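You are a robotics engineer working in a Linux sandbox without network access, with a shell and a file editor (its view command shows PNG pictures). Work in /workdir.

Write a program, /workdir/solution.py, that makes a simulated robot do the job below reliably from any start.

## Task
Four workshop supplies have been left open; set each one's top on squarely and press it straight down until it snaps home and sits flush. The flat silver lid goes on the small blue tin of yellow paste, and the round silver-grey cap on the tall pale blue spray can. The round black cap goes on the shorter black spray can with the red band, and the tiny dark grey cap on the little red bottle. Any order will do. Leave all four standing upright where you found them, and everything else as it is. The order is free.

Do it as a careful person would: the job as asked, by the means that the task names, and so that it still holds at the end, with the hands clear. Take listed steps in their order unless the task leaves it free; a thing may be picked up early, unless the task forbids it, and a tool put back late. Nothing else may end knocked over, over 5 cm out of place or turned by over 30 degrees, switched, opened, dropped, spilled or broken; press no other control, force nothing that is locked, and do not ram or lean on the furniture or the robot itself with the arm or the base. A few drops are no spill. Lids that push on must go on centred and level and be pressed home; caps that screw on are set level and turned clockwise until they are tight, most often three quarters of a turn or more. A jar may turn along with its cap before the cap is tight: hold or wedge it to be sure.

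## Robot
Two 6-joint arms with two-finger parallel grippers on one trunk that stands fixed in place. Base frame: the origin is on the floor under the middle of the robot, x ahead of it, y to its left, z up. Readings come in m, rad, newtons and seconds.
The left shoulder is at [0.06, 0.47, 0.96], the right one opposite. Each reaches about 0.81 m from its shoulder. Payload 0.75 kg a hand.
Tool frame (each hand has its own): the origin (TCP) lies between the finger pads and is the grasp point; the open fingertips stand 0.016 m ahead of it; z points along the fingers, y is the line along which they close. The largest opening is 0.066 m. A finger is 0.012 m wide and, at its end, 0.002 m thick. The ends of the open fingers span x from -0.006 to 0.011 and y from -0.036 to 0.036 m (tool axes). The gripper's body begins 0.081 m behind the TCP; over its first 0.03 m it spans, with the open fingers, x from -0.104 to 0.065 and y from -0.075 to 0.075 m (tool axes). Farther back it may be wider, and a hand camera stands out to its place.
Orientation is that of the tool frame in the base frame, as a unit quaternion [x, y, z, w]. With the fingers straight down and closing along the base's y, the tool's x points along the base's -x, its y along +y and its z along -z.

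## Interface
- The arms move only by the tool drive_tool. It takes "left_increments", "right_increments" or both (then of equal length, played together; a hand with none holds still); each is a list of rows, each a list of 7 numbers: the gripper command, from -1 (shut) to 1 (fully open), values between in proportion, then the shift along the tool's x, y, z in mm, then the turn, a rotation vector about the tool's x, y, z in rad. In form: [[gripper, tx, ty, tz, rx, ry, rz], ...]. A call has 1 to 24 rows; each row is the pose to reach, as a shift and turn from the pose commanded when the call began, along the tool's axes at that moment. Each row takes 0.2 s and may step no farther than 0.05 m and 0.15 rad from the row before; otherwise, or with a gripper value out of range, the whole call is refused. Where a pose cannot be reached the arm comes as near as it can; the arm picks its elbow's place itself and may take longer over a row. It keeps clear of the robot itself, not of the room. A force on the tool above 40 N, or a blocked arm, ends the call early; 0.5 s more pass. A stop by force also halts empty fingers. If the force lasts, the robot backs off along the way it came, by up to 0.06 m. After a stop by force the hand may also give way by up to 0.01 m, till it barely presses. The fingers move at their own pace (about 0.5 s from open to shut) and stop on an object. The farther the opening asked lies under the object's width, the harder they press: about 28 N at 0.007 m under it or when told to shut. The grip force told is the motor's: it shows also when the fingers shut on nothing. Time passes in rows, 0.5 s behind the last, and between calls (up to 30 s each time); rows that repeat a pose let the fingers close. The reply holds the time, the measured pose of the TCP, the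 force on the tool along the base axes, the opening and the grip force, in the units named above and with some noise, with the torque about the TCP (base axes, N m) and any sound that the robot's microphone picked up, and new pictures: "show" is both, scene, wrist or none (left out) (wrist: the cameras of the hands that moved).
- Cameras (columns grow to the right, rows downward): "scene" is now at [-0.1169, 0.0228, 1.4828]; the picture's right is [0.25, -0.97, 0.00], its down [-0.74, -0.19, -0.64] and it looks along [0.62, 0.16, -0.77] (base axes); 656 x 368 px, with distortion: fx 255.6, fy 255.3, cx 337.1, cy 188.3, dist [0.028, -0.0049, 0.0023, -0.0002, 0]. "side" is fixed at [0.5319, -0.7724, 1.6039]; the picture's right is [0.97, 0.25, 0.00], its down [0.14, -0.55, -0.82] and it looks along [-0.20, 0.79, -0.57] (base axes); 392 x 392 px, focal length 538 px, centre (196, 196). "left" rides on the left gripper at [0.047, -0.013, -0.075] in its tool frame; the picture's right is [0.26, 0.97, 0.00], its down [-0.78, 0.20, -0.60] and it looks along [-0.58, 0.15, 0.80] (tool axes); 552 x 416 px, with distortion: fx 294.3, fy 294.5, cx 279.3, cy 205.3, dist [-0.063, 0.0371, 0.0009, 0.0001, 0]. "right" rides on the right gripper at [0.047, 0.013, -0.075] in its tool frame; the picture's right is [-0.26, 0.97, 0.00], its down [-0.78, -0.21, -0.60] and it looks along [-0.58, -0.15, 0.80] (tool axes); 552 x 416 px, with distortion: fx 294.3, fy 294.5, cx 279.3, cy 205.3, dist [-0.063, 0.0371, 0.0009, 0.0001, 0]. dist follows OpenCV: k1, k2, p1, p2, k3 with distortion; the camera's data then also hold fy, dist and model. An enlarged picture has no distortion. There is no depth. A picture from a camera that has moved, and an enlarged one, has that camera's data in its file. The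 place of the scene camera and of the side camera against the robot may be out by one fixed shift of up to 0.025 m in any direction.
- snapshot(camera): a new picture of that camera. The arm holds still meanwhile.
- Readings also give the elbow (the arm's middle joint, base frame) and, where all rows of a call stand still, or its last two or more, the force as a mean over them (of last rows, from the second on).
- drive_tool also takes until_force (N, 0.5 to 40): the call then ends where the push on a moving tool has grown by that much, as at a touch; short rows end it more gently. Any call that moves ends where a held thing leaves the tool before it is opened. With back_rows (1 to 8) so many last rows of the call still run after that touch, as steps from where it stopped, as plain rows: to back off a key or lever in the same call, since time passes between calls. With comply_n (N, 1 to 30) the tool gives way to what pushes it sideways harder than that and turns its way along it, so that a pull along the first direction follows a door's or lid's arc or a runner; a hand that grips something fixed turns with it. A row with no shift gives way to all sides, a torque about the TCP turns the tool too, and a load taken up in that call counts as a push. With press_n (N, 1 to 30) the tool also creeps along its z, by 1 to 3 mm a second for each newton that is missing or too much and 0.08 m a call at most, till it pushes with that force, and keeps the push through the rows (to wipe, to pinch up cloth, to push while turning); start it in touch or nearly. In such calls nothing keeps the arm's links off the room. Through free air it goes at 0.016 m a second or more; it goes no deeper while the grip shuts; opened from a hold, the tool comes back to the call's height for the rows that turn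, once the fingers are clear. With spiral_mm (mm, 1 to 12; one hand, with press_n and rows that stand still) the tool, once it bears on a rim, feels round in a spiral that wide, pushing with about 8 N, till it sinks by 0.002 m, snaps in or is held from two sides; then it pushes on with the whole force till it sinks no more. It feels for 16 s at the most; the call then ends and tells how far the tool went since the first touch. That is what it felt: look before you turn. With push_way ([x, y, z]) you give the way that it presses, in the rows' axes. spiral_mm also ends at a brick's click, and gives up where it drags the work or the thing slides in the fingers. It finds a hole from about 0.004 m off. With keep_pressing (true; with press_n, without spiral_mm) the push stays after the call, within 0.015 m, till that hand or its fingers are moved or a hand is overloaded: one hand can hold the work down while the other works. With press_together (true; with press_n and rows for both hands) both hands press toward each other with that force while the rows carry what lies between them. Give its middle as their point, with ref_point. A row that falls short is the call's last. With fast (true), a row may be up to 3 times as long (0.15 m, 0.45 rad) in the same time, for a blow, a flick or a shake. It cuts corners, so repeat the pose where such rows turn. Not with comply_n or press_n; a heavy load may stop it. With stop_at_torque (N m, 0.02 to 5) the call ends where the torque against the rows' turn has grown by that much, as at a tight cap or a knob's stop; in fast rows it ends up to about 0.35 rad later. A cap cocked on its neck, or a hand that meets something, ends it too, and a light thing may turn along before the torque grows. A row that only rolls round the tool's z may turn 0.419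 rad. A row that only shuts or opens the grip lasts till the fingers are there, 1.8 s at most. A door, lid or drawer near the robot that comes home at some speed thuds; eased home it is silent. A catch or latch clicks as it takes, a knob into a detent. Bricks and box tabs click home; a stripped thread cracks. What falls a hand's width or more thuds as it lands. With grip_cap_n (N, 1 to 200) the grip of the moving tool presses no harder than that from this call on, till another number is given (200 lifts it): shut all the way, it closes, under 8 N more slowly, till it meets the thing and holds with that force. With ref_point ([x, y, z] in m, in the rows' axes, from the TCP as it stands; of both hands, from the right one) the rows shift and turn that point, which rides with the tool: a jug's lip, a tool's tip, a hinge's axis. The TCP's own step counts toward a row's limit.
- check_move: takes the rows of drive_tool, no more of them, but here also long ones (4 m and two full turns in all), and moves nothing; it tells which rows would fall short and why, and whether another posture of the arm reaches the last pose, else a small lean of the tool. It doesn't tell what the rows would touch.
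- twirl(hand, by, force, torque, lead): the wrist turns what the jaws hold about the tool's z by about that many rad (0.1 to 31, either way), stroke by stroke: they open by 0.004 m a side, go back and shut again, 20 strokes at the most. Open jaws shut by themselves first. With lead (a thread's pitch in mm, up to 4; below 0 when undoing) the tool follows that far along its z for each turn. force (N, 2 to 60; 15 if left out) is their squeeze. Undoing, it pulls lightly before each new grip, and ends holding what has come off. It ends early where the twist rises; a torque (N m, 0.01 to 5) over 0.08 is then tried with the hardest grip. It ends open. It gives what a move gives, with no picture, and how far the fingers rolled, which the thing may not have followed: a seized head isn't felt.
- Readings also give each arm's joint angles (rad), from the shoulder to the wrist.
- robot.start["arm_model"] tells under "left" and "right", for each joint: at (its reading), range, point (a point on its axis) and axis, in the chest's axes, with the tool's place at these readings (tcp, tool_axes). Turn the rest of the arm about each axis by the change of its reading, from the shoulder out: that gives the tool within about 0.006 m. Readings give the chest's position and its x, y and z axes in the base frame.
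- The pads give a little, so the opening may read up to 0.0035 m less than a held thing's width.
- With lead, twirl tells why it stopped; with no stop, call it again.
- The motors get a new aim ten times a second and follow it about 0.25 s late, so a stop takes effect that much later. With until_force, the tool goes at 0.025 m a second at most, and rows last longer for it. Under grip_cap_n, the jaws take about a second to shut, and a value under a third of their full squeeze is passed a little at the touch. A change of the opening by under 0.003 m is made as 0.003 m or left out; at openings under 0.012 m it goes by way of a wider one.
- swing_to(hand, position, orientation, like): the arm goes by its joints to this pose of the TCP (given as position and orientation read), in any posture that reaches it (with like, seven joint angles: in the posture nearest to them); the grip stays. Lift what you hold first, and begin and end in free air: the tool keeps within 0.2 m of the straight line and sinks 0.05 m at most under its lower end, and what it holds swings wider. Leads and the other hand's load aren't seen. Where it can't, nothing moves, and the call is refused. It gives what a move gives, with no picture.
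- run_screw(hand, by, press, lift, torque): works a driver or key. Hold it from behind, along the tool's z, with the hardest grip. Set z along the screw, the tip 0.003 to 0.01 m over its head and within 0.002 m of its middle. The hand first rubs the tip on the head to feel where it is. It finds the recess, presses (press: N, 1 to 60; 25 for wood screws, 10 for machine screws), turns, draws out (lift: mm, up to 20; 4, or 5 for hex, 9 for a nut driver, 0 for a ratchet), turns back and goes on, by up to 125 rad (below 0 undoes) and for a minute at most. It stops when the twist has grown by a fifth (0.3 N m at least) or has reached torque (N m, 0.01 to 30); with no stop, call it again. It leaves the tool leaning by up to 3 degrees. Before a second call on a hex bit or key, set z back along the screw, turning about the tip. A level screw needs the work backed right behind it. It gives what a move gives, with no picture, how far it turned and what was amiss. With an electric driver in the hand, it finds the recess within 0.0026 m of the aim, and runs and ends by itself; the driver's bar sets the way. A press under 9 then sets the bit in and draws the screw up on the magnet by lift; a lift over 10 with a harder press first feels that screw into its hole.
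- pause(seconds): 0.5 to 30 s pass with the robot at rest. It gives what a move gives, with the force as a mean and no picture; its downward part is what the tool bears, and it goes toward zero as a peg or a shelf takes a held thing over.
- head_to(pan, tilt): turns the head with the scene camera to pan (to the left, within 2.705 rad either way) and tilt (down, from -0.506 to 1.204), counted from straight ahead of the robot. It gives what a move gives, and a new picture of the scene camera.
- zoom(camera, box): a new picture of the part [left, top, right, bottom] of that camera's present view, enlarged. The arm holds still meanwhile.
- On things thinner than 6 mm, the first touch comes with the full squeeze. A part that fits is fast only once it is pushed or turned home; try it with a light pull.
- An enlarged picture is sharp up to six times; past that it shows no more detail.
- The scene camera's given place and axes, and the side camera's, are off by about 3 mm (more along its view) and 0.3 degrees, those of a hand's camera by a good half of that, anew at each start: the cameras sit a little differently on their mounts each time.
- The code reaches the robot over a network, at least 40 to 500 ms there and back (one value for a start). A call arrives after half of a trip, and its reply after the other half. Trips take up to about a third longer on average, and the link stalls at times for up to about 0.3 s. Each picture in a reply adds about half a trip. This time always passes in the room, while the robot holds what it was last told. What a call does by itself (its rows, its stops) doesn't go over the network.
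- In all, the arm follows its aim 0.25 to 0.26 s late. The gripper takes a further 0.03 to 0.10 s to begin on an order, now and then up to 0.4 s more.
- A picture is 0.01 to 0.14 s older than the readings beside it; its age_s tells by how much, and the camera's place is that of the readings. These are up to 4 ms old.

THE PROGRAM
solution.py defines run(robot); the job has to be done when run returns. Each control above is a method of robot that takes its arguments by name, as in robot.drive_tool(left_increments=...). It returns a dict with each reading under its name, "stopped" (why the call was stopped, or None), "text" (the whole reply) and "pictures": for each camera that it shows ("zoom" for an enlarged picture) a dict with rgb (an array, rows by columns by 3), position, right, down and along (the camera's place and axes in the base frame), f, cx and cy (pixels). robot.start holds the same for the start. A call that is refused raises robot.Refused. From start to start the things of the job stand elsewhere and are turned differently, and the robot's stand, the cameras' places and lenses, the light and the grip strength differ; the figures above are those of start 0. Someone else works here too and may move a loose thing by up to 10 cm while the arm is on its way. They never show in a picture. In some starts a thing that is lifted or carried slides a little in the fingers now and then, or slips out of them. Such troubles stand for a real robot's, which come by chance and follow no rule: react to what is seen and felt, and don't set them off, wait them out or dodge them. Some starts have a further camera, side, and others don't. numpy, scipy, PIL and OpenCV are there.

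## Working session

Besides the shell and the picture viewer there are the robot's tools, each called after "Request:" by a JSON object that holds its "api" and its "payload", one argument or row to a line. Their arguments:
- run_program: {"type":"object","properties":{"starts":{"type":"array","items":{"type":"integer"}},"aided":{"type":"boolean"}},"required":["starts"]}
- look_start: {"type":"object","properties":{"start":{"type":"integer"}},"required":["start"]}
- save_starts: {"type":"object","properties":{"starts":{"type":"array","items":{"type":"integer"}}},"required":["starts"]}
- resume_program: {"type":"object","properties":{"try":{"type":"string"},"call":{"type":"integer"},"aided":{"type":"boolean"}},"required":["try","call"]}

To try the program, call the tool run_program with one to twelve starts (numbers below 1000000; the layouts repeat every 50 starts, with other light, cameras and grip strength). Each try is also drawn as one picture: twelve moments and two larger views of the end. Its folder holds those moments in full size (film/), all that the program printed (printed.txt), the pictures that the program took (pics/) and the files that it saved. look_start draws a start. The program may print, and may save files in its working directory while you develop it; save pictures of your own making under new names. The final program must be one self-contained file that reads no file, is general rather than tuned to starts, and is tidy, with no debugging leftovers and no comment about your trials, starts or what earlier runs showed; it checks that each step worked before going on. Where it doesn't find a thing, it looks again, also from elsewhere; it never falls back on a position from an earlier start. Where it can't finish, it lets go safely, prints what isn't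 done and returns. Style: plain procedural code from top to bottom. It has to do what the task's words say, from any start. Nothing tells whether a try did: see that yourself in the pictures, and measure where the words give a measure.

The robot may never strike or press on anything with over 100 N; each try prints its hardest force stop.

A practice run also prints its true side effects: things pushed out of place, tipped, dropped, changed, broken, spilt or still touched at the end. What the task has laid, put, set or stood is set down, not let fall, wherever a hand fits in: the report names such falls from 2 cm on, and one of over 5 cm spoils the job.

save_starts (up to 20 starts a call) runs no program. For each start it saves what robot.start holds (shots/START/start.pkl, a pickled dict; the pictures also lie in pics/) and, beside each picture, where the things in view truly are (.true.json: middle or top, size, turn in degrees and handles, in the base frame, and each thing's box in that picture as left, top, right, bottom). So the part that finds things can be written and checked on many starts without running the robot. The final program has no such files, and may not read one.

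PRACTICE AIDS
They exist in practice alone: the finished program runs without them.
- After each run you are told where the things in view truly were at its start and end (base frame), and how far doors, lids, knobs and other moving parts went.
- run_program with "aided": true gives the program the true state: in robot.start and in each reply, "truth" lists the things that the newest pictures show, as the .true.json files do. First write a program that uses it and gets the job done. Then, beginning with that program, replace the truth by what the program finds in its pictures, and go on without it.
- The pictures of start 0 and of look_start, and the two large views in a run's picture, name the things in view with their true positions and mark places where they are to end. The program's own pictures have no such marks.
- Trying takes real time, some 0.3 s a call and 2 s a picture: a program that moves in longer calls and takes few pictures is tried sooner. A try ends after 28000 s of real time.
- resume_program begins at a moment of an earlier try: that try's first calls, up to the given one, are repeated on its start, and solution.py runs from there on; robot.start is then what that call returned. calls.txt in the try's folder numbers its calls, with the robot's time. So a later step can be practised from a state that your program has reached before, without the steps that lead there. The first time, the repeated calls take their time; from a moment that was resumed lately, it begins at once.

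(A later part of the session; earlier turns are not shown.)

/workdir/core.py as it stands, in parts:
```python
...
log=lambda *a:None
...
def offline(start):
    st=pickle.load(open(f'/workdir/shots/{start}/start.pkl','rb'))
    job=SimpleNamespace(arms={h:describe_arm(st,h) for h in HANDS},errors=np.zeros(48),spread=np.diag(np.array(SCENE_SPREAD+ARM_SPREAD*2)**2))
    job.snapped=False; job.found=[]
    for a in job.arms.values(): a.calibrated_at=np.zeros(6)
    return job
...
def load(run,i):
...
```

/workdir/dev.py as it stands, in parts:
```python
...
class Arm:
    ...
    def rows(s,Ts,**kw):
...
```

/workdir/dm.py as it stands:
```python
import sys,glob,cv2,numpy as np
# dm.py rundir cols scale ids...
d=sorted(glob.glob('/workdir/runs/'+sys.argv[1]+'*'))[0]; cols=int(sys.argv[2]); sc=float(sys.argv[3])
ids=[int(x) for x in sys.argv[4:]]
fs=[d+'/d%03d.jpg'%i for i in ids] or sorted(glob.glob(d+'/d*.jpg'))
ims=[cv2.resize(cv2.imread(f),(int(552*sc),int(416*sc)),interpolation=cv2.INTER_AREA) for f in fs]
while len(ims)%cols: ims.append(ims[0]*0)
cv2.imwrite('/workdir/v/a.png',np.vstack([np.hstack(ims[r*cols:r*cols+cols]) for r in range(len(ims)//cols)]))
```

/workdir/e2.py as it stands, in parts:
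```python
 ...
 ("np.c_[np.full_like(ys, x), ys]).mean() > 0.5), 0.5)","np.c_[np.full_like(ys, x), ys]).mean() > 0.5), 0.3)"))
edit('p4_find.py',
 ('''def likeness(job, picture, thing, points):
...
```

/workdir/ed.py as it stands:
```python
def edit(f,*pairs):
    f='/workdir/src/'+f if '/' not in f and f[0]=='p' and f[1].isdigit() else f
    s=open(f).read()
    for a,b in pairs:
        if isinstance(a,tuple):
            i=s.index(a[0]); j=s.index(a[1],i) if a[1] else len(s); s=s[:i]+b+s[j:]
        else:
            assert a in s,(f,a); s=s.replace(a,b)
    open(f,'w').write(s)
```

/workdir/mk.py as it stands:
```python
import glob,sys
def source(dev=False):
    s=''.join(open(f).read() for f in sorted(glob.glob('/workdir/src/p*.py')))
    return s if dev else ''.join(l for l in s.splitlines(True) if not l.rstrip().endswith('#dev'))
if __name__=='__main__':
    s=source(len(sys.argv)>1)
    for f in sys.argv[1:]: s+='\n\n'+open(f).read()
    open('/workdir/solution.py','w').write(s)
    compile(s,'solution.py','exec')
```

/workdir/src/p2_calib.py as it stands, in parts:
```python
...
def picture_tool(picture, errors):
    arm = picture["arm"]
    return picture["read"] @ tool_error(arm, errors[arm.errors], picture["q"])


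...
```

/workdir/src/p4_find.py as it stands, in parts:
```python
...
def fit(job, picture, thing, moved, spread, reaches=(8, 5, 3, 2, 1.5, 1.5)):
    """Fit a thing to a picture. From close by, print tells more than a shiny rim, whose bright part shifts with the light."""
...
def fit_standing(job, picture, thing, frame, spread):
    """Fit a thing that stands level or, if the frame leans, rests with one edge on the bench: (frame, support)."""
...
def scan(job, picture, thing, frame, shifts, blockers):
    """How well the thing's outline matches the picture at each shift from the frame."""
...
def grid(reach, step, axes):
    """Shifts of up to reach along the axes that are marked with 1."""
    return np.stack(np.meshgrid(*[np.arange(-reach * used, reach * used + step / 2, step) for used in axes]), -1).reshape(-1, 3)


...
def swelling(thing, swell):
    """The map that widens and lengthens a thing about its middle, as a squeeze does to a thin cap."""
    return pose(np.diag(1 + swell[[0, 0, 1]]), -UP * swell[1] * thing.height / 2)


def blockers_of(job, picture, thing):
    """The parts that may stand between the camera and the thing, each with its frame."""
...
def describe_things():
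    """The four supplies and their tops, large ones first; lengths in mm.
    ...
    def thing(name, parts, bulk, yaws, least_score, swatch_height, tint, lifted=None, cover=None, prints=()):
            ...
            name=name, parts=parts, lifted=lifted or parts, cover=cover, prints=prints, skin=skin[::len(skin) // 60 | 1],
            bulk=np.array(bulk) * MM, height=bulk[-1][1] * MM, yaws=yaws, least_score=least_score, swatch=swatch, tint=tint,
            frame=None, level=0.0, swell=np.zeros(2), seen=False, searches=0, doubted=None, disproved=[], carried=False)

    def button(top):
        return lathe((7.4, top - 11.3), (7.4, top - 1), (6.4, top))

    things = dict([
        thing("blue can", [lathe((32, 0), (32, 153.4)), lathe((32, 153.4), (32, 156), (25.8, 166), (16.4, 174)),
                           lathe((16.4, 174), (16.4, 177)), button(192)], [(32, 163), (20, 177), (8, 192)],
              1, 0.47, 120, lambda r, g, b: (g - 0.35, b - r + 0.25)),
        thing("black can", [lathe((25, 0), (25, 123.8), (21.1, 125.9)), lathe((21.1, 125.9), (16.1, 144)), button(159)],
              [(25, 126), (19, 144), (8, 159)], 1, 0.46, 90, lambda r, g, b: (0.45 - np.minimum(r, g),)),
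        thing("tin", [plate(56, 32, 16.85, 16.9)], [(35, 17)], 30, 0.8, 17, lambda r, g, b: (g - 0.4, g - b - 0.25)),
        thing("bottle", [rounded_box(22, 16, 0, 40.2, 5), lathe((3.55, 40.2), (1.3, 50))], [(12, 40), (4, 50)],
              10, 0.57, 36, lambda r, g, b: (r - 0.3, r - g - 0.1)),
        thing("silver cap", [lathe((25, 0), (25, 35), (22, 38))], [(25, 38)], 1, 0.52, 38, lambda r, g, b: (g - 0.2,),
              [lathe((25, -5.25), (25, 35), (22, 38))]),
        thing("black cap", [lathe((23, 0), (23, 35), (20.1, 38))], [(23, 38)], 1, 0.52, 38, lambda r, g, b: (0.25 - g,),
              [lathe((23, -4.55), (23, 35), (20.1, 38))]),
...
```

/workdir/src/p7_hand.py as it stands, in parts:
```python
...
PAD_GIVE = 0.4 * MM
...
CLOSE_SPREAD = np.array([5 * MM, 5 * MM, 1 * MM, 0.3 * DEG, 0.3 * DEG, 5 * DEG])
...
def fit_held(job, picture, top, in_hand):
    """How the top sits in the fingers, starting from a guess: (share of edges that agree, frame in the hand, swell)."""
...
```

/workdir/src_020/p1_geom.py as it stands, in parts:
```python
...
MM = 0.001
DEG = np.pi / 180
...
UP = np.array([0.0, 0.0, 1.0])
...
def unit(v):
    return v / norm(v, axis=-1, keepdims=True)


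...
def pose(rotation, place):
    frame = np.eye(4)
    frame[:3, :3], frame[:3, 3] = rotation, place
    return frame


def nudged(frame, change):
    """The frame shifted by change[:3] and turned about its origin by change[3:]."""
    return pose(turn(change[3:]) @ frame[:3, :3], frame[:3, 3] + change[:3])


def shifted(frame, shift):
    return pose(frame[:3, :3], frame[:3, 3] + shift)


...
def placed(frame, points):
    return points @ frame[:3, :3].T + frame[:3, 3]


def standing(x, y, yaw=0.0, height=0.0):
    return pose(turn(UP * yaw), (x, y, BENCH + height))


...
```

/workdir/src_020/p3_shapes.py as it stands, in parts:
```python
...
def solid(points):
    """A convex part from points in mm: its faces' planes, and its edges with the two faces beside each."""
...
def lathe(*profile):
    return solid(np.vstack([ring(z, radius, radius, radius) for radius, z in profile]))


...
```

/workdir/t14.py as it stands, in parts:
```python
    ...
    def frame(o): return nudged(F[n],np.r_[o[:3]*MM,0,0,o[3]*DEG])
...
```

```bash
cd /workdir && python - <<'E'
import pickle,numpy as np
np.set_printoptions(precision=1,suppress=True,linewidth=200)
for r in pickle.load(open('v/rows.pkl','rb')):
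    if r[0] in('025_114','025_125') and r[1]<45 and (r[0]=='025_125' or r[1]<37): print('%-8s %2d %s %s c%d p%2.0f el%.2f wr%.2f z%.3f  al%5.1f si%5.1f z%5.1f rad%5.1f  base al%5.1f gap%.1f'%r)
for i in (12,22,23,25,26,27,28):
    r=pickle.load(open('runs/025_start114/d%03d.pkl'%i,'rb')); print(i,r['errors'][6:27]*1000, r['picture'].get('q'))
E
python dm.py 025_start114 3 1 26 27 28 29 30 31
```

```text
025_114  26 bla l c0 p56 el0.87 wr1.55 z0.919  al  1.4 si  0.7 z -0.2 rad  0.9  base al  1.4 gap44.2
025_114  27 bla l c1 p56 el0.84 wr1.58 z0.944  al  2.0 si  0.5 z -0.2 rad  0.8  base al  1.4 gap44.2
025_114  28 bla l c0 p54 el0.74 wr0.74 z1.095  al  4.4 si -0.2 z -3.3 rad  4.4  base al -2.2 gap44.8
025_114  29 bla l c0 p55 el0.80 wr0.69 z1.088  al  3.8 si  0.6 z -3.8 rad  3.8  base al -2.2 gap45.4
025_114  30 bla l c0 p54 el0.77 wr0.71 z1.077  al  4.0 si  0.5 z -3.5 rad  4.0  base al -1.3 gap45.4
025_114  31 bla l c0 p54 el0.84 wr0.65 z1.065  al  4.4 si  0.6 z -2.8 rad  4.4  base al -1.8 gap44.8
025_114  33 bla l c0 p53 el0.83 wr0.66 z1.058  al  5.1 si -0.5 z -3.5 rad  5.1  base al -1.7 gap44.5
025_114  34 bla l c0 p75 el0.86 wr0.85 z1.099  al  5.1 si -0.3 z -2.1 rad  4.3  base al -2.6 gap44.5
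025_114  36 bla l c0 p75 el0.84 wr0.86 z1.110  al  5.7 si -0.3 z -2.4 rad  4.8  base al -2.6 gap44.5
025_125  26 bla l c1 p37 el0.96 wr1.48 z0.920  al  1.1 si  0.3 z  0.5 rad -0.2  base al -0.6 gap44.7
025_125  27 bla l c1 p37 el0.93 wr1.52 z0.942  al  1.0 si -0.2 z  0.4 rad  0.2  base al -0.6 gap44.7
025_125  28 bla l c1 p40 el0.78 wr1.05 z1.092  al  2.0 si -0.8 z -0.5 rad  2.0  base al  0.8 gap45.6
025_125  29 bla l c1 p41 el0.83 wr1.00 z1.086  al  1.3 si -1.3 z  0.2 rad  1.2  base al  0.7 gap45.6
025_125  30 bla l c1 p41 el0.84 wr1.00 z1.079  al  1.5 si -1.0 z  0.4 rad  1.4  base al  0.6 gap45.6
025_125  31 bla l c1 p41 el0.92 wr0.93 z1.065  al  2.0 si -0.5 z -0.3 rad  2.0  base al  0.0 gap44.9
025_125  37 sil l c0 p67 el0.92 wr1.31 z0.919  al  1.3 si  0.3 z -0.0 rad  0.3  base al -2.3 gap46.8
025_125  38 sil l c1 p67 el0.90 wr1.33 z0.944  al  0.9 si  0.6 z -0.1 rad -0.1  base al -2.3 gap46.8
025_125  39 sil l c0 p71 el0.64 wr0.47 z1.122  al  2.0 si -0.8 z  0.0 rad  2.0  base al -1.5 gap48.1
025_125  40 sil l c0 p73 el0.69 wr0.40 z1.114  al  3.4 si -0.6 z  0.9 rad  3.4  base al -1.4 gap47.3
025_125  41 sil l c0 p73 el0.69 wr0.39 z1.108  al  3.8 si -0.5 z  0.6 rad  3.8  base al -1.4 gap47.3
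025_125  42 sil l c0 p73 el0.73 wr0.36 z1.097  al  4.7 si -0.3 z  1.0 rad  4.7  base al -1.4 gap46.7
025_125  43 sil l c0 p74 el0.74 wr0.33 z1.099  al  4.1 si -0.4 z  0.8 rad  4.1  base al -1.4 gap46.8
12 [ -7.1  -6.3  -4.2  56.6  16.2 -15.    0.2   0.4  -9.2   0.1   0.1  -1.6  -2.2   2.3  -0.1  -0.5  -1.6  -4.8  -2.8   9.4   1.3] [-0.6  0.2  1.7 -0.1  1.   0. ]
22 [ -8.9  -4.8  -5.8  56.   15.8 -16.6   0.3  -2.6 -12.5   0.    0.1  -1.6  -2.3   1.6  -0.1  -0.2  -1.   -4.7   0.8   8.6   0.7] None
23 [ -8.9  -5.5  -5.1  55.9  15.4 -16.6  -0.1  -2.8  -9.6   0.    0.1  -1.5  -2.5   1.9  -0.1   0.1  -1.2  -3.9  -0.1   7.7   1.8] [-0.4  0.7  1.  -1.   1.6  1.8]
25 [ -8.9  -5.6  -4.7  56.1  15.  -16.3   0.   -3.   -9.3  -0.    0.1  -1.5  -2.5   1.9  -0.1  -0.1  -1.5  -4.   -0.5   8.1   2.3] [-0.4  0.8  1.1 -1.   1.6  1.9]
26 [ -8.9  -5.6  -4.7  56.1  15.  -16.3   0.   -3.   -9.3  -0.    0.1  -1.5  -2.5   1.9  -0.1  -0.1  -1.5  -4.   -0.5   8.1   2.3] [-0.4  0.8  1.1 -1.   1.6  1.9]
27 [ -8.9  -5.6  -4.7  56.1  15.  -16.2   0.1  -3.   -9.4  -0.    0.1  -1.5  -2.6   1.9  -0.1  -0.2  -1.7  -4.   -0.9   8.4   2.5] [-0.4  0.7  1.  -1.   1.6  1.9]
28 [ -8.9  -5.6  -4.7  56.1  15.  -16.2   0.1  -3.   -9.4  -0.    0.1  -1.5  -2.6   1.9  -0.1  -0.2  -1.7  -4.   -0.9   8.4   2.5] [-0.5  0.5  0.9 -0.   0.7 -0. ]
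```

View /workdir/v/a.png

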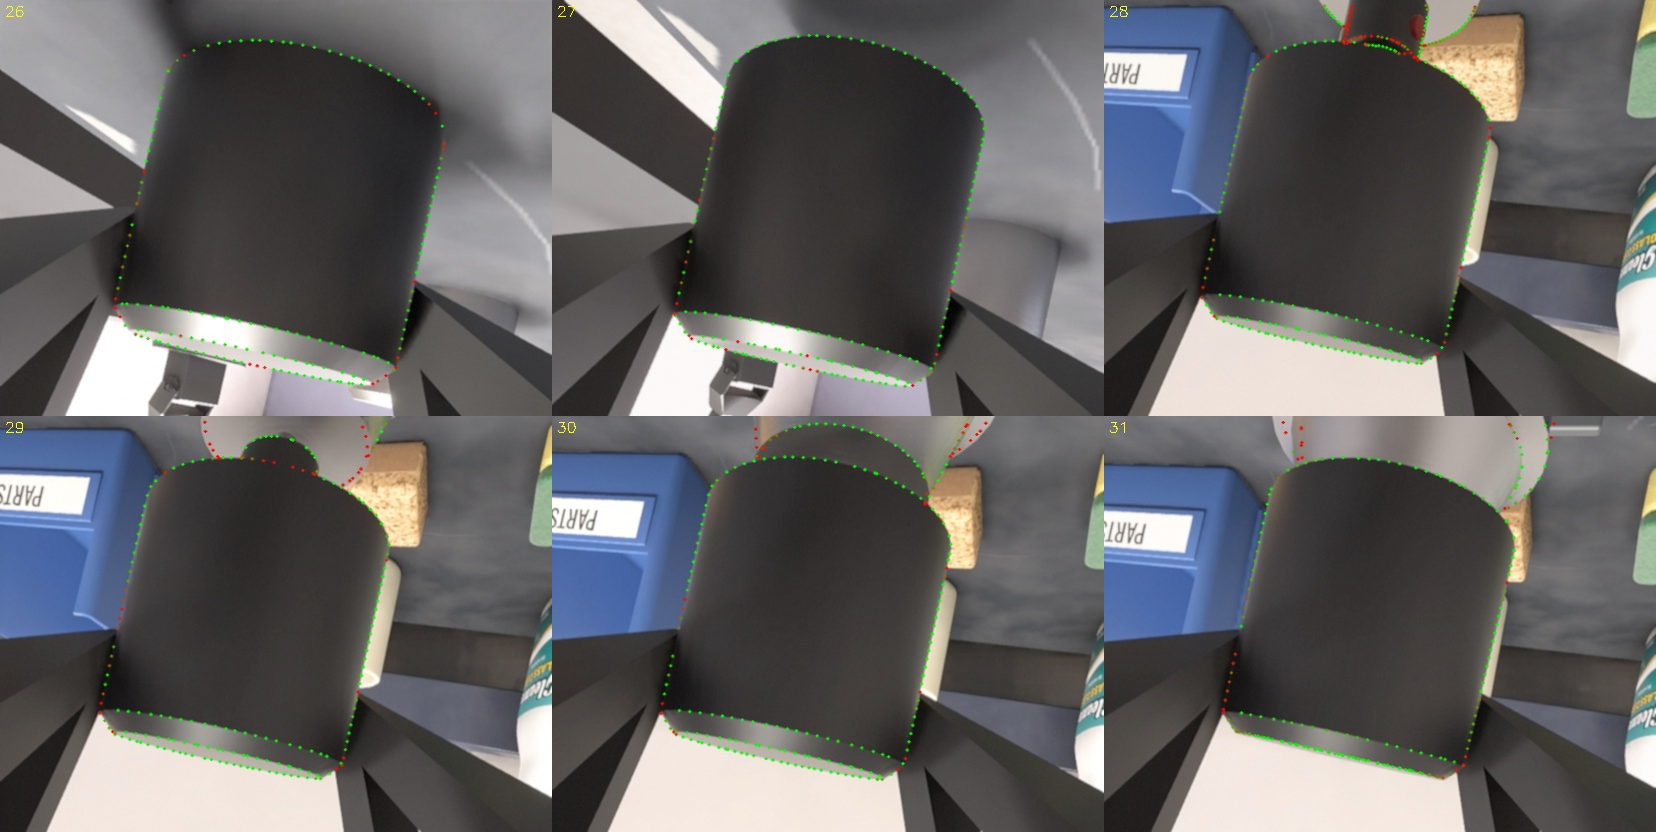

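```bash
cd /workdir && cat > t45.py <<'E'
from core import *
import re
out=[]
for d in sorted(sum([glob.glob('runs/'+a+'*') for a in sys.argv[1:]],[])):
    run=d[5:]
    for l in open(d+'/log.txt'):
        m=re.match(r' held (\d+) (\d) .* base (\d\.\d+) \[([^\]]*)\].*(silver ca|black cap):.*can:',l)
        if not m: continue
        i=int(m.group(1)); r=pickle.load(open(d+'/d%03d.pkl'%i,'rb'))
        job=offline(int(d.split('start')[1])%50) if int(d.split('start')[1])%50<30 and glob.glob('shots/%d'%(int(d.split('start')[1])%50)) else offline(0)
        job.errors=r['errors']; job.things=describe_things()
        for n,t in job.things.items(): t.frame=r['frames'][n]; t.swell=r['swell'][n]; t.level=r['level'][n]
        p=dict(r['picture']); p['arm']=job.arms[p['arm']]
        for h,mm in r['mounts'].items(): job.arms[h].mount=mm
        top=job.things[r['names'][0]]; base=top.base; T=r['truth']
        if T[base.name]['tilt']>1: continue
        tz=p['read'][:3,2]; hd=unit(tz[:2]); pitch=np.arccos(-tz[2])/DEG
        true=(np.array(T[top.name]['centre'])-np.r_[T[base.name]['centre'][:2],.9])/MM
        if norm(true[:2])>15: continue
        def err(fr):
            e=true-(placed(top.frame,UP*.019)-fr[:3,3])/MM
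            return np.r_[e[:2]@hd,e[1]*hd[0]-e[0]*hd[1],e[2]]
        s0=float(m.group(3)); before=shifted(base.frame,-np.array(m.group(4).split(),float)[:3]*MM*(s0>.4))
        start=standing(*before[:2,3])
        res=[]
        for zs in (3*MM,):
            sp=CLOSE_SPREAD.copy(); sp[2]=zs
            best=None
            shifts=grid(5*MM,1*MM,(1,1,1)); sc=scan(job,p,base,start,shifts,blockers_of(job,p,base))
            for st in (start,shifted(start,shifts[np.argmax(sc-3*norm(shifts,axis=1))])):
                fr,s=fit_standing(job,p,base,st,sp)
                if best is None or s>best[1]+.02: best=fr,s
            res.append(best)
        out.append((run,i,top.name[:3],pitch,int(m.group(2)),true[2]-19-top.seat/MM,err(before),s0,err(base.frame),res[0][1],err(res[0][0])))
pickle.dump(out,open('v/t45.pkl','wb'))
np.set_printoptions(precision=1)
for o in sorted(out,key=lambda o:(o[2],o[0],o[1])):
    if o[3]>50: print('%-13s %2d %s p%2.0f c%d h%2.0f'%o[:6],o[6],'| %.2f'%o[7],o[8],'| %.2f'%o[9],o[10])
E
time OMP_NUM_THREADS=1 python t45.py 025 021 2>&1 | tail -70
```

```text
021_start4    28 bla p54 c0 h36 [ 1.4 -2.2  0.4] | 0.59 [ 1.1 -0.3  0.1] | 0.60 [ 1.7 -0.2 -0.3]
021_start4    29 bla p55 c0 h30 [ 1.7 -2.4  0.1] | 0.79 [ 1.7 -0.2 -0.4] | 0.80 [ 2.1 -0.2 -0.6]
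021_start4    30 bla p54 c0 h19 [1.5 1.4 0.2] | 0.58 [0.5 0.2 0.7] | 0.68 [ 1.8  0.7 -0.3]
021_start4    31 bla p55 c0 h 8 [ 1.4 -0.5  0.5] | 0.72 [ 2.4  0.4 -0. ] | 0.76 [ 2.6  0.4 -0.3]
021_start54   28 bla p51 c1 h36 [ 1.5 -1.5  1.1] | 0.61 [ 0.9 -0.1  0.6] | 0.69 [ 2.2  0.1 -0.3]
021_start54   29 bla p52 c0 h35 [ 0.9 -1.6  1.1] | 0.66 [1.  0.3 0.6] | 0.71 [1.7 0.4 0.1]
021_start54   31 bla p51 c1 h 7 [ 2.   0.4 -0.1] | 0.74 [ 2.5  0.6 -0.2] | 0.79 [ 2.8  0.6 -0.5]
025_start114  28 bla p54 c0 h34 [ 3.7  1.3 -3.4] | 0.53 [ 6.6  0.9 -3.2] | 0.67 [ 3.4  0.2 -1.3]
025_start114  29 bla p55 c0 h26 [ 2.9  2.  -3.9] | 0.46 [ 6.   1.3 -3.8] | 0.70 [ 2.1  0.6 -1.1]
025_start114  30 bla p54 c0 h16 [ 6.2  1.2 -3.4] | 0.51 [ 5.3  1.4 -3.3] | 0.71 [ 2.8  1.  -1.4]
025_start114  31 bla p54 c0 h 4 [ 5.6  1.4 -2.6] | 0.54 [ 6.2  2.5 -2.7] | 0.75 [ 3.   1.  -0.2]
025_start114  34 bla p75 c0 h39 [ 8.5 -0.8 -2.1] | 0.00 [ 8.5 -0.8 -2.1] | 0.00 [ 8.5 -0.8 -2.1]
021_start4    39 sil p55 c0 h36 [2.2 0.  0.5] | 0.42 [1.  0.4 0.6] | 0.43 [1.8 0.2 0.1]
021_start4    40 sil p55 c0 h30 [ 1.9  0.1 -0.3] | 0.64 [-0.   0.4 -0.3] | 0.73 [ 1.7  0.1 -1.3]
021_start4    41 sil p56 c0 h20 [-0.6  0.1  0.4] | 0.54 [0.  0.3 0.6] | 0.65 [ 1.4 -0.2 -0.3]
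021_start4    42 sil p56 c0 h 6 [1.4 0.7 0.2] | 0.00 [1.4 0.7 0.2] | 0.00 [1.4 0.7 0.2]
021_start54   39 sil p54 c0 h36 [ 1.4 -0.3  0.4] | 0.49 [ 0.4 -0.   0.3] | 0.61 [ 2.5 -0.3 -0.9]
021_start54   40 sil p55 c0 h32 [ 1.3  0.3 -0.2] | 0.58 [ 0.5  0.4 -0.6] | 0.78 [ 2.6  0.2 -1.8]
021_start54   41 sil p55 c0 h19 [ 0.1  0.6 -0.1] | 0.56 [0.5 0.3 0. ] | 0.65 [ 3.1  0.2 -1.6]
021_start54   42 sil p54 c0 h 8 [ 1.5 -0.4  0.5] | 0.44 [ 1.4 -0.1  0.8] | 0.42 [ 1.5 -0.3  0.4]
021_start65   70 sil p61 c0 h36 [1.5 2.8 0.2] | 0.41 [2.7 0.9 0.3] | 0.47 [-2.5 -0.1  3.3]
021_start65   71 sil p62 c0 h29 [ 2.5  3.2 -0.3] | 0.89 [ 1.6  0.6 -0.3] | 0.89 [ 2.2  0.7 -0.7]
021_start65   72 sil p62 c0 h18 [ 0.8 -0.1 -0.9] | 0.66 [ 0.1 -0.4 -0.8] | 0.67 [ 0.4 -0.3 -1. ]
021_start65   73 sil p63 c0 h11 [ 1.6  0.  -0.7] | 0.69 [ 1.4  0.4 -0.7] | 0.72 [ 1.9  0.6 -0.9]
021_start72   41 sil p60 c0 h37 [ 3.  -0.3 -0. ] | 0.57 [-0.3  0.   0.1] | 0.58 [ 1.6 -0.2 -0.8]
021_start72   42 sil p61 c0 h30 [ 3.6 -0.7 -0.4] | 0.72 [ 1.  -0.4 -0.9] | 0.78 [ 2.5 -0.7 -1.6]
021_start72   43 sil p61 c0 h18 [ 1.1 -0.2 -0.5] | 0.71 [ 2.  -0.3 -0.4] | 0.75 [ 2.7 -0.4 -0.8]
021_start72   44 sil p61 c0 h14 [ 2.6 -0.3 -0.5] | 0.58 [ 1.7 -0.4 -0.2] | 0.63 [ 3.2 -0.4 -0.9]
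025_start113  61 sil p58 c0 h36 [ 0.8 -0.6  0.3] | 0.52 [0.3 0.4 0.2] | 0.56 [ 1.5  0.2 -0.5]
025_start113  62 sil p59 c0 h31 [ 1.  -0.4  0.3] | 0.72 [ 0.8  0.4 -0.1] | 0.79 [ 2.1  0.2 -0.8]
025_start113  63 sil p58 c0 h18 [ 0.4  0.2 -0.2] | 0.62 [ 0.3 -0.   0.1] | 0.71 [ 2.3 -0.  -1.1]
025_start113  64 sil p58 c0 h 7 [ 1.8 -0.5 -0.5] | 0.47 [ 2.2 -0.4 -0.2] | 0.48 [ 2.2 -0.4 -0.1]
025_start116  39 sil p52 c0 h34 [ 2.1  0.1 -1.1] | 0.58 [ 2.   0.  -1.1] | 0.58 [ 2.3  0.1 -1.4]
025_start116  40 sil p51 c0 h30 [ 1.5 -0.1 -0.1] | 0.57 [ 1.3 -0.4 -0.1] | 0.75 [ 3.3  0.  -1.5]
025_start116  41 sil p51 c0 h17 [ 1.3 -0.6 -0.5] | 0.66 [ 1.5  0.1 -0.4] | 0.76 [ 3.6  0.1 -2.1]
025_start116  42 sil p51 c0 h 8 [ 1.7 -0.  -0.4] | 0.51 [ 2.3  0.  -0.4] | 0.53 [ 2.  -0.1 -0.1]
025_start118  39 sil p59 c0 h35 [ 2.1  0.  -0.3] | 0.61 [ 1.7  0.1 -0.3] | 0.62 [ 2.1  0.1 -0.5]
025_start118  40 sil p60 c0 h30 [ 2.7 -0.3 -1.4] | 0.79 [ 3.  -0.2 -1.5] | 0.80 [ 3.3 -0.2 -1.7]
025_start118  41 sil p60 c0 h16 [ 2.9 -0.1 -0.4] | 0.66 [ 3.1  0.1 -0.4] | 0.72 [ 3.6  0.2 -0.7]
025_start118  42 sil p60 c0 h 5 [ 3.9  0.4 -1.5] | 0.41 [ 4.8  1.1 -1.3] | 0.44 [ 5.1  1.3 -1.6]
025_start119  39 sil p57 c0 h36 [ 2.6 -2.1 -0.1] | 0.55 [ 0.9 -0.4 -0.2] | 0.59 [ 2.3 -0.6 -1. ]
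025_start119  40 sil p57 c0 h29 [ 2.9 -1.6 -0.7] | 0.66 [ 1.7  0.2 -0.9] | 0.76 [ 3.4 -0.2 -1.9]
025_start119  41 sil p57 c0 h17 [ 1.8 -0.4 -0.5] | 0.67 [ 2.  -0.9 -0.3] | 0.69 [ 2.3 -0.9 -0.5]
025_start119  42 sil p57 c0 h 7 [ 2.4 -0.9 -0.2] | 0.44 [ 3.2 -0.8  0.1] | 0.46 [ 4.5 -1.5 -0.7]
025_start125  39 sil p71 c0 h31 [ 3.5  0.9 -0.1] | 0.00 [ 3.5  0.9 -0.1] | 0.00 [3.5 0.9 0. ]
025_start125  40 sil p73 c0 h24 [4.8 1.1 0.8] | 0.00 [4.8 1.1 0.8] | 0.00 [4.8 1.1 0.9]
025_start125  41 sil p73 c0 h18 [5.2 1.2 0.4] | 0.00 [5.2 1.2 0.4] | 0.00 [5.2 1.2 0.6]
025_start125  42 sil p73 c0 h 7 [6.1 1.4 0.8] | 0.00 [6.1 1.4 0.8] | 0.00 [6.1 1.4 1. ]
025_start125  43 sil p74 c0 h 9 [6.9 1.  0.7] | 0.00 [6.9 1.  0.7] | 0.00 [6.9 1.  0.8]
025_start126  39 sil p50 c1 h38 [ 2.5 -1.1 -0.4] | 0.54 [ 0.4 -0.2 -0.3] | 0.54 [ 1.8 -0.5 -1.2]
025_start126  40 sil p51 c1 h29 [ 2.6 -0.6 -0.8] | 0.61 [ 1.7  0.5 -0.9] | 0.74 [ 2.9  0.2 -1.8]
025_start126  41 sil p50 c1 h18 [ 1.8  0.3 -0.1] | 0.73 [ 1.3 -0.4  0.1] | 0.74 [ 2.4 -0.3 -0.8]
025_start126  42 sil p51 c1 h 8 [ 1.6 -0.6 -0.9] | 0.60 [ 2.  -0.5 -0.8] | 0.56 [ 2.3 -0.6 -0.8]
025_start127  45 sil p55 c0 h31 [ 3.   0.8 -0.8] | 0.69 [ 0.5  0.4 -0.8] | 0.72 [ 1.6  0.6 -1.4]
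025_start127  46 sil p57 c0 h38 [ 0.3  0.1 -0.2] | 0.45 [0.9 0.5 0. ] | 0.47 [ 0.8  0.5 -0.1]
025_start127  47 sil p57 c0 h18 [ 0.5  0.4 -0.5] | 0.64 [ 1.2  0.5 -0.7] | 0.72 [ 2.2  0.6 -1.4]
025_start127  48 sil p57 c0 h 6 [ 2.2  0.3 -1.1] | 0.00 [ 2.2  0.3 -1.1] | 0.00 [ 2.2  0.3 -0.8]
025_start128  38 sil p58 c0 h33 [ 2.9 -1.3 -0.8] | 0.60 [ 2.2 -0.2 -0.8] | 0.62 [ 3.2 -0.3 -1.3]
025_start128  39 sil p60 c0 h30 [ 2.7 -1.7 -0.8] | 0.77 [ 1.8 -0.7 -1. ] | 0.81 [ 2.9 -0.9 -1.4]
025_start128  40 sil p59 c0 h17 [ 1.8 -0.3 -0.3] | 0.69 [ 2.3 -0.3 -0.4] | 0.73 [ 2.7 -0.3 -0.6]
025_start128  41 sil p59 c0 h 8 [ 2.7 -0.6 -1.1] | 0.58 [ 2.3 -0.9 -0.9] | 0.57 [ 2.5 -0.8 -1. ]
real	0m11.799s
user	0m10.875s
sys	0m0.710s
```

```bash
cd /workdir && cat >> core.py <<'E'
def reload(d,i):
    r=pickle.load(open(d+'/d%03d.pkl'%i,'rb')); job=offline(0)
    job.errors=r['errors']; job.things=describe_things()
    for n,t in job.things.items(): t.frame=r['frames'][n]; t.swell=r['swell'][n]; t.level=r['level'][n]; t.in_hand=r['in_hand'][n]
    p=dict(r['picture']); p['arm']=job.arms[p['arm']] if p['arm'] else None
    for h,mm in r['mounts'].items(): job.arms[h].mount=mm
    return job,p,r
E
cat > t46.py <<'E'
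from core import *
import re
out=[]
for d in sorted(sum([glob.glob('runs/'+a+'*') for a in sys.argv[1:]],[])):
    prev=None
    for l in open(d+'/log.txt'):
        m=re.match(r' (held|look) (\d+) .*\] .*?(silver ca|black cap):',l)
        if not m: continue
        if m.group(1)=='held' and prev:
            job,p,r=reload(d,int(m.group(2))); top=job.things[r['names'][0]]
            j0,p0,r0=reload(d,prev); stood=j0.things[top.name].frame
            tz=p['read'][:3,2]; hd=unit(tz[:2]); pitch=np.arccos(-tz[2])/DEG
            s0=min((p['gap']+PAD_GIVE)/top.width-1,0); row=[]
            for kx in (1,0,-1,None):
                def moved(c):
                    sy=s0+c[6]; sx=c[8] if kx is None else kx*sy
                    return nudged(top.frame,c[:6])@pose(np.diag([1+sx,1+sy,1+c[7]]),-UP*c[7]*top.height/2)
                c,s=fit(job,p,top,moved,np.r_[[3*MM]*3,[3*DEG]*2,1e-5,.008,.015,.05],(8,5,3,2,1.5,1.5))
                e=(top.frame[:3,3]+c[:3]-stood[:3,3])/MM
                row+=[s,e[:2]@hd,e[2],100*c[6],100*c[7]]
            out.append((top.name[0]=='s',pitch,100*s0,*row,100*c[8]))
        prev=int(m.group(2)) if m.group(1)=='look' else None
A=np.array(out); np.set_printoptions(precision=2,linewidth=220)
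for sil in(0,1):
    for lo,hi in((0,40),(40,52),(52,90)):
        k=(A[:,0]==sil)&(A[:,1]>=lo)&(A[:,1]<hi)
        if k.sum():
            m=np.median(A[k],0); print('sil' if sil else 'bla',lo,hi,k.sum(),'s0 %.1f'%m[2],'iso',m[3:8],'y',m[8:13],'bulge',m[13:18],'free',m[18:])
E
time OMP_NUM_THREADS=1 python t46.py 025 021 024 2>&1 | tail -70
```

```text
bla 0 40 10 s0 -2.4 iso [ 0.74 -0.37  0.28 -0.14  0.5 ] y [ 0.77 -0.02  0.18 -0.   -0.09] bulge [ 0.75  0.35 -0.05  0.31 -0.44] free [ 0.78 -0.06  0.19  0.   -0.07 -0.01]
bla 40 52 9 s0 -3.0 iso [ 0.81 -0.6   0.3  -0.05  0.2 ] y [ 0.79 -0.21  0.3   0.2  -0.44] bulge [ 0.78  0.21  0.25  0.47 -0.82] free [ 0.81 -0.34  0.31  0.08 -0.16 -1.41]
bla 52 90 3 s0 -3.0 iso [ 0.83 -0.66  0.15  0.02 -0.05] y [ 0.82 -0.32  0.21  0.17 -0.45] bulge [ 0.81  0.02  0.23  0.34 -0.76] free [ 0.83 -0.48  0.19  0.11 -0.25 -1.48]
sil 0 40 2 s0 -4.9 iso [ 0.72 -1.14  0.44 -0.15  0.56] y [ 0.8  -0.37  0.22  0.24 -0.61] bulge [ 0.73  0.08 -0.01  0.55 -0.81] free [ 0.79 -0.54  0.27  0.11 -0.39 -1.02]
sil 40 52 7 s0 -5.4 iso [ 0.75 -1.41  0.47 -0.14  0.51] y [ 0.76 -0.75  0.57  0.09 -0.26] bulge [ 0.73 -0.34  0.61  0.21 -0.52] free [ 0.76 -0.91  0.55  0.06 -0.17 -0.74]
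sil 52 90 12 s0 -5.4 iso [ 0.73 -1.56  0.15  0.    0.03] y [ 0.73 -0.89  0.27  0.18 -0.6 ] bulge [ 0.71 -0.12  0.3   0.31 -0.95] free [ 0.73 -1.17  0.25  0.15 -0.49 -1.22]
real	0m6.396s
user	0m6.049s
sys	0m0.319s
```

```bash
cd /workdir && python - <<'E'
from ed import edit
edit('p4_find.py',('''    """The map that widens and lengthens a thing about its middle, as a squeeze does to a thin cap."""
    return pose(np.diag(1 + swell[[0, 0, 1]]), -UP * swell[1] * thing.height / 2)''','''    """The map that stretches a thing between the fingers and along its axis, as a squeeze does to a thin cap."""
    return pose(np.diag(1 + np.r_[0, swell]), -UP * swell[1] * thing.height / 2)'''))
E
cat > t45.py <<'E'
from core import *
import re,copy
out=[]
SC=(1,.99,.98,.97)
for d in sorted(sum([glob.glob('runs/'+a+'*') for a in sys.argv[1:]],[])):
    run=d[5:]
    for l in open(d+'/log.txt'):
        m=re.match(r' held (\d+) (\d) .* base (\d\.\d+) \[([^\]]*)\].*(silver ca|black cap):.*can:',l)
        if not m: continue
        i=int(m.group(1)); job,p,r=reload(d,i)
        top=job.things[r['names'][0]]; base=top.base; T=r['truth']
        if T[base.name]['tilt']>1: continue
        tz=p['read'][:3,2]; hd=unit(tz[:2]); pitch=np.arccos(-tz[2])/DEG
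        true=(np.array(T[top.name]['centre'])-np.r_[T[base.name]['centre'][:2],.9])/MM
        if norm(true[:2])>15: continue
        s,ih,sw=fit_held(job,p,top,top.in_hand); top.frame=picture_tool(p,job.errors)@ih; top.swell=sw
        def err(fr):
            e=true-(placed(top.frame,UP*.019)-fr[:3,3])/MM
            return np.r_[e[:2]@hd,e[1]*hd[0]-e[0]*hd[1],e[2]]
        s0=float(m.group(3)); before=shifted(base.frame,-np.array(m.group(4).split(),float)[:3]*MM*(s0>.4))
        start=standing(*before[:2,3]); row=[]
        for sc in SC:
            b2=copy.copy(base); b2.parts=b2.lifted=[solid(pt.points*(sc,sc,1)/MM) for pt in base.parts]; job.things[base.name]=b2
            for zs in (1*MM,3*MM):
                sp=CLOSE_SPREAD.copy(); sp[2]=zs
                shifts=grid(4*MM,1*MM,(1,1,0)); scn=scan(job,p,b2,start,shifts,blockers_of(job,p,b2))
                fr,s=fit_standing(job,p,b2,shifted(start,shifts[np.argmax(scn-3*norm(shifts,axis=1))]),sp)
                row.append(np.r_[s,err(fr)])
        out.append((run,i,top.name[:3],pitch,int(m.group(2)),true[2]-19-top.seat/MM,err(before),np.array(row)))
pickle.dump(out,open('v/t45.pkl','wb'))
np.set_printoptions(precision=2)
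for n in('bla','sil'):
  for lo,hi in((0,45),(45,65)):
    R=np.array([o[7] for o in out if o[2]==n and lo<=o[3]<hi and o[7][:,0].max()>.5 and '114' not in o[0]])
    if len(R):
      print(n,lo,hi,len(R))
      for k in range(R.shape[1]): print('  sc',SC[k//2],'z',(1,3)[k%2],R[:,k].mean(0),R[:,k,1:].std(0))
E
time OMP_NUM_THREADS=1 python t45.py 025 021 2>&1 | tail -70
```

```text
bla 0 45 52
  sc 1 z 1 [ 0.79  1.23  0.04 -0.51] [0.47 0.33 0.35]
  sc 1 z 3 [ 0.81  1.45  0.09 -0.82] [0.49 0.33 0.32]
  sc 0.99 z 1 [ 0.8   0.8   0.05 -0.13] [0.44 0.35 0.36]
  sc 0.99 z 3 [0.81 0.68 0.02 0.07] [0.49 0.33 0.36]
  sc 0.98 z 1 [0.72 0.5  0.11 0.01] [0.47 0.39 0.41]
  sc 0.98 z 3 [ 0.8  -0.02 -0.03  0.82] [0.5  0.37 0.44]
  sc 0.97 z 1 [ 0.57  0.38  0.24 -0.09] [0.54 0.46 0.43]
  sc 0.97 z 3 [ 0.77 -0.66 -0.06  1.49] [0.64 0.41 0.59]
bla 45 65 16
  sc 1 z 1 [0.7  1.09 0.07 0.07] [0.53 0.3  0.46]
  sc 1 z 3 [ 0.77  1.69  0.24 -0.48] [0.35 0.3  0.32]
  sc 0.99 z 1 [0.76 0.66 0.07 0.34] [0.37 0.27 0.36]
  sc 0.99 z 3 [0.77 0.82 0.12 0.19] [0.36 0.28 0.31]
  sc 0.98 z 1 [0.77 0.12 0.03 0.69] [0.26 0.3  0.35]
  sc 0.98 z 3 [ 0.77 -0.02 -0.    0.82] [0.31 0.29 0.3 ]
  sc 0.97 z 1 [ 0.71 -0.29  0.01  0.92] [0.23 0.33 0.42]
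  sc 0.97 z 3 [ 0.76 -0.81 -0.11  1.4 ] [0.27 0.33 0.35]
sil 0 45 8
  sc 1 z 1 [ 0.75  0.76 -0.24 -0.35] [0.34 0.2  0.28]
  sc 1 z 3 [ 0.77  0.8  -0.26 -0.36] [0.52 0.21 0.49]
  sc 0.99 z 1 [ 0.63  0.52 -0.26 -0.38] [0.46 0.25 0.33]
  sc 0.99 z 3 [ 0.64  0.18 -0.26  0.43] [0.61 0.15 0.63]
  sc 0.98 z 1 [ 0.53  0.13 -0.23 -0.42] [0.69 0.41 0.36]
  sc 0.98 z 3 [ 0.71 -0.33 -0.27  1.01] [0.7  0.13 0.93]
  sc 0.97 z 1 [ 0.52 -0.06 -0.08 -0.38] [0.73 0.68 0.33]
  sc 0.97 z 3 [ 0.59 -0.17 -0.09  0.56] [0.68 0.58 0.95]
sil 45 65 51
  sc 1 z 1 [ 0.61  0.95 -0.   -0.37] [0.99 0.39 0.5 ]
  sc 1 z 3 [ 0.66  1.74 -0.09 -0.89] [0.97 0.44 0.64]
  sc 0.99 z 1 [ 0.64  0.85 -0.03 -0.33] [0.89 0.4  0.47]
  sc 0.99 z 3 [ 0.67  1.21 -0.08 -0.54] [0.93 0.47 0.63]
  sc 0.98 z 1 [ 0.63  0.73 -0.09 -0.25] [0.84 0.49 0.45]
  sc 0.98 z 3 [ 0.65  0.73 -0.07 -0.22] [0.9  0.49 0.62]
  sc 0.97 z 1 [ 0.64  0.49 -0.12 -0.14] [0.87 0.58 0.46]
  sc 0.97 z 3 [ 0.65  0.16 -0.08  0.13] [0.92 0.52 0.61]
real	0m34.648s
user	0m33.757s
sys	0m0.733s
```

```bash
cd /workdir && python - <<'E'
from ed import edit
edit('p4_find.py',('lathe((7.4, top - 11.3), (7.4, top - 1), (6.4, top))','lathe((7.3, top - 11.3), (7.3, top - 1), (6.3, top))'),
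 ('(25.8, 166), (16.4, 174)),','(25.6, 166), (16.2, 174)),'),('lathe((16.4, 174), (16.4, 177))','lathe((16.2, 174), (16.2, 177))'),
 ('lathe((25, 0), (25, 123.8), (21.1, 125.9)), lathe((21.1, 125.9), (16.1, 144))','lathe((24.8, 0), (24.8, 123.8), (20.9, 125.9)), lathe((20.9, 125.9), (15.9, 144))'))
E
sed -i 's/^SC=.*/SC=(1,)/' t45.py; cat >> t45.py <<'E'
np.set_printoptions(precision=1)
for o in sorted(out,key=lambda o:(o[2],o[0],o[1])):
    if o[3]>52: print('%-13s %2d %s p%2.0f c%d h%2.0f'%o[:6],o[6],'| %.2f'%o[7][0,0],o[7][0,1:],'| %.2f'%o[7][1,0],o[7][1,1:])
E
time OMP_NUM_THREADS=1 python t45.py 025 021 2>&1 | tail -70
```

```text
bla 0 45 52
  sc 1 z 1 [ 0.81  0.81  0.04 -0.16] [0.45 0.34 0.36]
  sc 1 z 3 [ 0.82  0.71  0.01 -0.01] [0.49 0.33 0.36]
bla 45 65 16
  sc 1 z 1 [0.76 0.62 0.07 0.35] [0.4  0.29 0.38]
  sc 1 z 3 [0.77 0.76 0.11 0.22] [0.4  0.31 0.36]
sil 0 45 8
  sc 1 z 1 [ 0.76  0.65 -0.26 -0.34] [0.35 0.19 0.28]
  sc 1 z 3 [ 0.78  0.59 -0.27 -0.21] [0.37 0.21 0.26]
sil 45 65 48
  sc 1 z 1 [ 0.67  0.69  0.   -0.31] [0.72 0.32 0.43]
  sc 1 z 3 [ 0.69  1.01 -0.04 -0.51] [0.71 0.35 0.49]
021_start4    28 bla p54 c0 h36 [ 1.1 -2.2  0.3] | 0.63 [ 0.3 -0.4  0.5] | 0.63 [ 0.3 -0.4  0.5]
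021_start4    29 bla p55 c0 h30 [ 1.6 -2.4  0. ] | 0.82 [ 0.9 -0.3  0.1] | 0.82 [ 0.9 -0.3  0.1]
021_start4    30 bla p54 c0 h19 [1.4 1.4 0.2] | 0.67 [0.3 0.5 0.6] | 0.70 [0.9 0.7 0.1]
021_start4    31 bla p55 c0 h 8 [ 1.1 -0.5  0.4] | 0.73 [1.4 0.3 0.3] | 0.75 [1.5 0.3 0.2]
021_start54   29 bla p52 c0 h35 [ 0.8 -1.6  1.1] | 0.74 [0.4 0.2 1. ] | 0.74 [0.5 0.2 0.8]
025_start114  28 bla p54 c0 h34 [ 3.6  1.3 -3.5] | 0.51 [ 6.5  1.1 -3.4] | 0.58 [ 4.2  0.4 -1.7]
025_start114  29 bla p55 c0 h26 [ 2.8  2.  -3.9] | 0.45 [ 5.6  1.3 -3.8] | 0.48 [ 5.2  1.2 -3.5]
025_start114  30 bla p54 c0 h16 [ 6.1  1.2 -3.4] | 0.48 [ 5.1  1.6 -3.4] | 0.61 [ 2.6  1.1 -1.4]
025_start114  31 bla p54 c0 h 4 [ 5.4  1.4 -2.7] | 0.57 [ 6.2  2.8 -2.9] | 0.59 [ 6.8  3.1 -3.3]
025_start114  34 bla p75 c0 h39 [ 8.2 -0.8 -2.1] | 0.00 [ 8.2 -0.8 -2.1] | 0.00 [ 8.2 -0.8 -2.1]
021_start4    39 sil p55 c0 h36 [ 1.6 -0.   0.3] | 0.50 [0.3 0.3 0.4] | 0.51 [0.5 0.3 0.3]
021_start4    40 sil p55 c0 h30 [ 1.6  0.1 -0.4] | 0.71 [-0.   0.3 -0.4] | 0.72 [ 0.8  0.2 -0.8]
021_start4    41 sil p56 c0 h20 [-0.8  0.   0.4] | 0.60 [-0.3  0.   0.5] | 0.66 [ 0.4 -0.1  0.1]
021_start4    42 sil p56 c0 h 6 [1.1 0.7 0.1] | 0.00 [1.1 0.7 0.2] | 0.00 [1.1 0.7 0.2]
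021_start54   39 sil p54 c0 h36 [ 0.8 -0.3  0.3] | 0.61 [-0.1 -0.1  0.2] | 0.63 [ 0.7 -0.2 -0.2]
021_start54   40 sil p55 c0 h32 [ 1.   0.3 -0.2] | 0.71 [ 0.3  0.5 -0.6] | 0.75 [ 1.   0.4 -1. ]
021_start54   41 sil p55 c0 h19 [-0.2  0.6 -0.1] | 0.62 [0.  0.5 0. ] | 0.65 [ 0.8  0.4 -0.5]
021_start54   42 sil p54 c0 h 8 [ 1.2 -0.4  0.4] | 0.41 [ 1.3 -0.2  0.7] | 0.47 [ 1.1 -0.2  0.3]
021_start65   70 sil p61 c0 h36 [1.  2.8 0.1] | 0.40 [2.1 0.9 0.2] | 0.40 [2.  0.9 0.3]
021_start65   71 sil p62 c0 h29 [ 2.4  3.3 -0.4] | 0.89 [ 1.5  0.7 -0.3] | 0.84 [ 2.2  0.9 -0.7]
021_start65   72 sil p62 c0 h18 [ 0.7 -0.1 -0.9] | 0.64 [-0.1 -0.2 -0.8] | 0.63 [ 0.2 -0.1 -1. ]
021_start65   73 sil p63 c0 h11 [ 1.4  0.  -0.7] | 0.71 [ 1.1  0.4 -0.7] | 0.73 [ 1.4  0.4 -0.9]
021_start72   41 sil p60 c0 h37 [ 2.5 -0.3 -0.1] | 0.60 [-0.6 -0.1 -0.1] | 0.61 [-0.2 -0.1 -0.3]
021_start72   42 sil p61 c0 h30 [ 3.4 -0.7 -0.4] | 0.74 [ 0.1 -0.4 -0.5] | 0.76 [ 0.7 -0.5 -0.8]
021_start72   43 sil p61 c0 h18 [ 0.9 -0.2 -0.5] | 0.75 [ 1.2 -0.2 -0.2] | 0.75 [ 1.5 -0.3 -0.4]
021_start72   44 sil p61 c0 h14 [ 2.4 -0.3 -0.5] | 0.63 [ 1.3 -0.2 -0.2] | 0.65 [ 1.6 -0.2 -0.4]
025_start113  61 sil p58 c0 h36 [ 0.1 -0.6  0.1] | 0.55 [-0.3  0.3  0.2] | 0.57 [ 0.1  0.3 -0. ]
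025_start113  62 sil p59 c0 h31 [ 0.7 -0.4  0.2] | 0.79 [0.2 0.4 0.2] | 0.80 [0.5 0.4 0. ]
025_start113  63 sil p58 c0 h18 [ 0.2  0.2 -0.2] | 0.69 [-0.1  0.1  0.1] | 0.72 [ 0.8  0.1 -0.5]
025_start113  64 sil p58 c0 h 7 [ 1.5 -0.5 -0.6] | 0.43 [ 1.8 -0.3 -0.2] | 0.38 [ 2.4 -0.6 -0.6]
025_start116  39 sil p52 c0 h34 [ 1.5  0.  -1.1] | 0.56 [ 1.3 -0.  -0.9] | 0.56 [ 1.1 -0.  -0.8]
025_start118  39 sil p59 c0 h35 [ 1.8  0.  -0.3] | 0.63 [ 1.2  0.1 -0.2] | 0.63 [ 1.2  0.  -0.1]
025_start118  40 sil p60 c0 h30 [ 2.4 -0.3 -1.5] | 0.77 [ 2.2 -0.2 -1.3] | 0.78 [ 2.1 -0.2 -1.2]
025_start118  41 sil p60 c0 h16 [ 2.6 -0.1 -0.4] | 0.74 [ 2.4  0.1 -0.3] | 0.73 [ 2.4  0.1 -0.3]
025_start118  42 sil p60 c0 h 5 [ 3.6  0.4 -1.6] | 0.46 [ 4.4  1.1 -1.3] | 0.50 [ 4.5  1.2 -1.4]
025_start119  39 sil p57 c0 h36 [ 2.  -2.1 -0.3] | 0.59 [ 0.3 -0.4 -0.3] | 0.59 [ 0.7 -0.4 -0.5]
025_start119  40 sil p57 c0 h29 [ 2.6 -1.5 -0.8] | 0.75 [ 1.3  0.1 -0.9] | 0.78 [ 1.8  0.1 -1.2]
025_start119  41 sil p57 c0 h17 [ 1.4 -0.4 -0.6] | 0.70 [ 1.4 -0.7 -0.3] | 0.73 [ 1.5 -0.8 -0.4]
025_start119  42 sil p57 c0 h 7 [ 2.1 -0.9 -0.3] | 0.43 [ 2.9 -0.8  0. ] | 0.41 [ 3.9 -1.3 -0.7]
025_start125  39 sil p71 c0 h31 [ 3.   0.9 -0.1] | 0.00 [3.  0.9 0.1] | 0.00 [3.  0.9 0.1]
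025_start125  40 sil p73 c0 h24 [4.7 1.2 0.9] | 0.00 [4.7 1.2 1.1] | 0.00 [4.7 1.2 1.1]
025_start125  41 sil p73 c0 h18 [5.  1.2 0.5] | 0.00 [5.  1.2 0.6] | 0.00 [5.  1.2 0.6]
025_start125  42 sil p73 c0 h 7 [5.9 1.4 0.9] | 0.00 [5.9 1.4 1.1] | 0.00 [5.9 1.4 1.1]
025_start125  43 sil p74 c0 h 9 [6.9 1.1 1.1] | 0.00 [6.9 1.1 1.2] | 0.00 [6.9 1.1 1.2]
025_start127  45 sil p55 c0 h31 [ 2.8  0.8 -0.8] | 0.72 [ 0.2  0.4 -0.6] | 0.72 [ 0.2  0.4 -0.6]
025_start127  46 sil p57 c0 h38 [ 0.1  0.1 -0.2] | 0.51 [0.6 0.5 0.1] | 0.51 [0.4 0.5 0.2]
025_start127  47 sil p57 c0 h18 [ 0.3  0.4 -0.5] | 0.72 [ 0.8  0.4 -0.6] | 0.73 [ 1.   0.4 -0.8]
025_start127  48 sil p57 c0 h 6 [ 2.   0.3 -1.1] | 0.00 [ 2.   0.3 -0.8] | 0.00 [ 2.   0.3 -0.8]
025_start128  38 sil p58 c0 h33 [ 2.6 -1.3 -0.8] | 0.65 [ 1.8 -0.2 -0.6] | 0.65 [ 1.9 -0.2 -0.7]
025_start128  39 sil p60 c0 h30 [ 2.4 -1.6 -0.8] | 0.80 [ 1.2 -0.7 -0.7] | 0.80 [ 1.3 -0.7 -0.8]
025_start128  40 sil p59 c0 h17 [ 1.5 -0.3 -0.3] | 0.74 [ 1.3 -0.2 -0.1] | 0.75 [ 1.5 -0.2 -0.2]
025_start128  41 sil p59 c0 h 8 [ 2.3 -0.7 -0.9] | 0.57 [ 1.6 -0.8 -0.6] | 0.60 [ 2.4 -1.1 -1. ]
real	0m15.267s
user	0m14.512s
sys	0m0.726s
```

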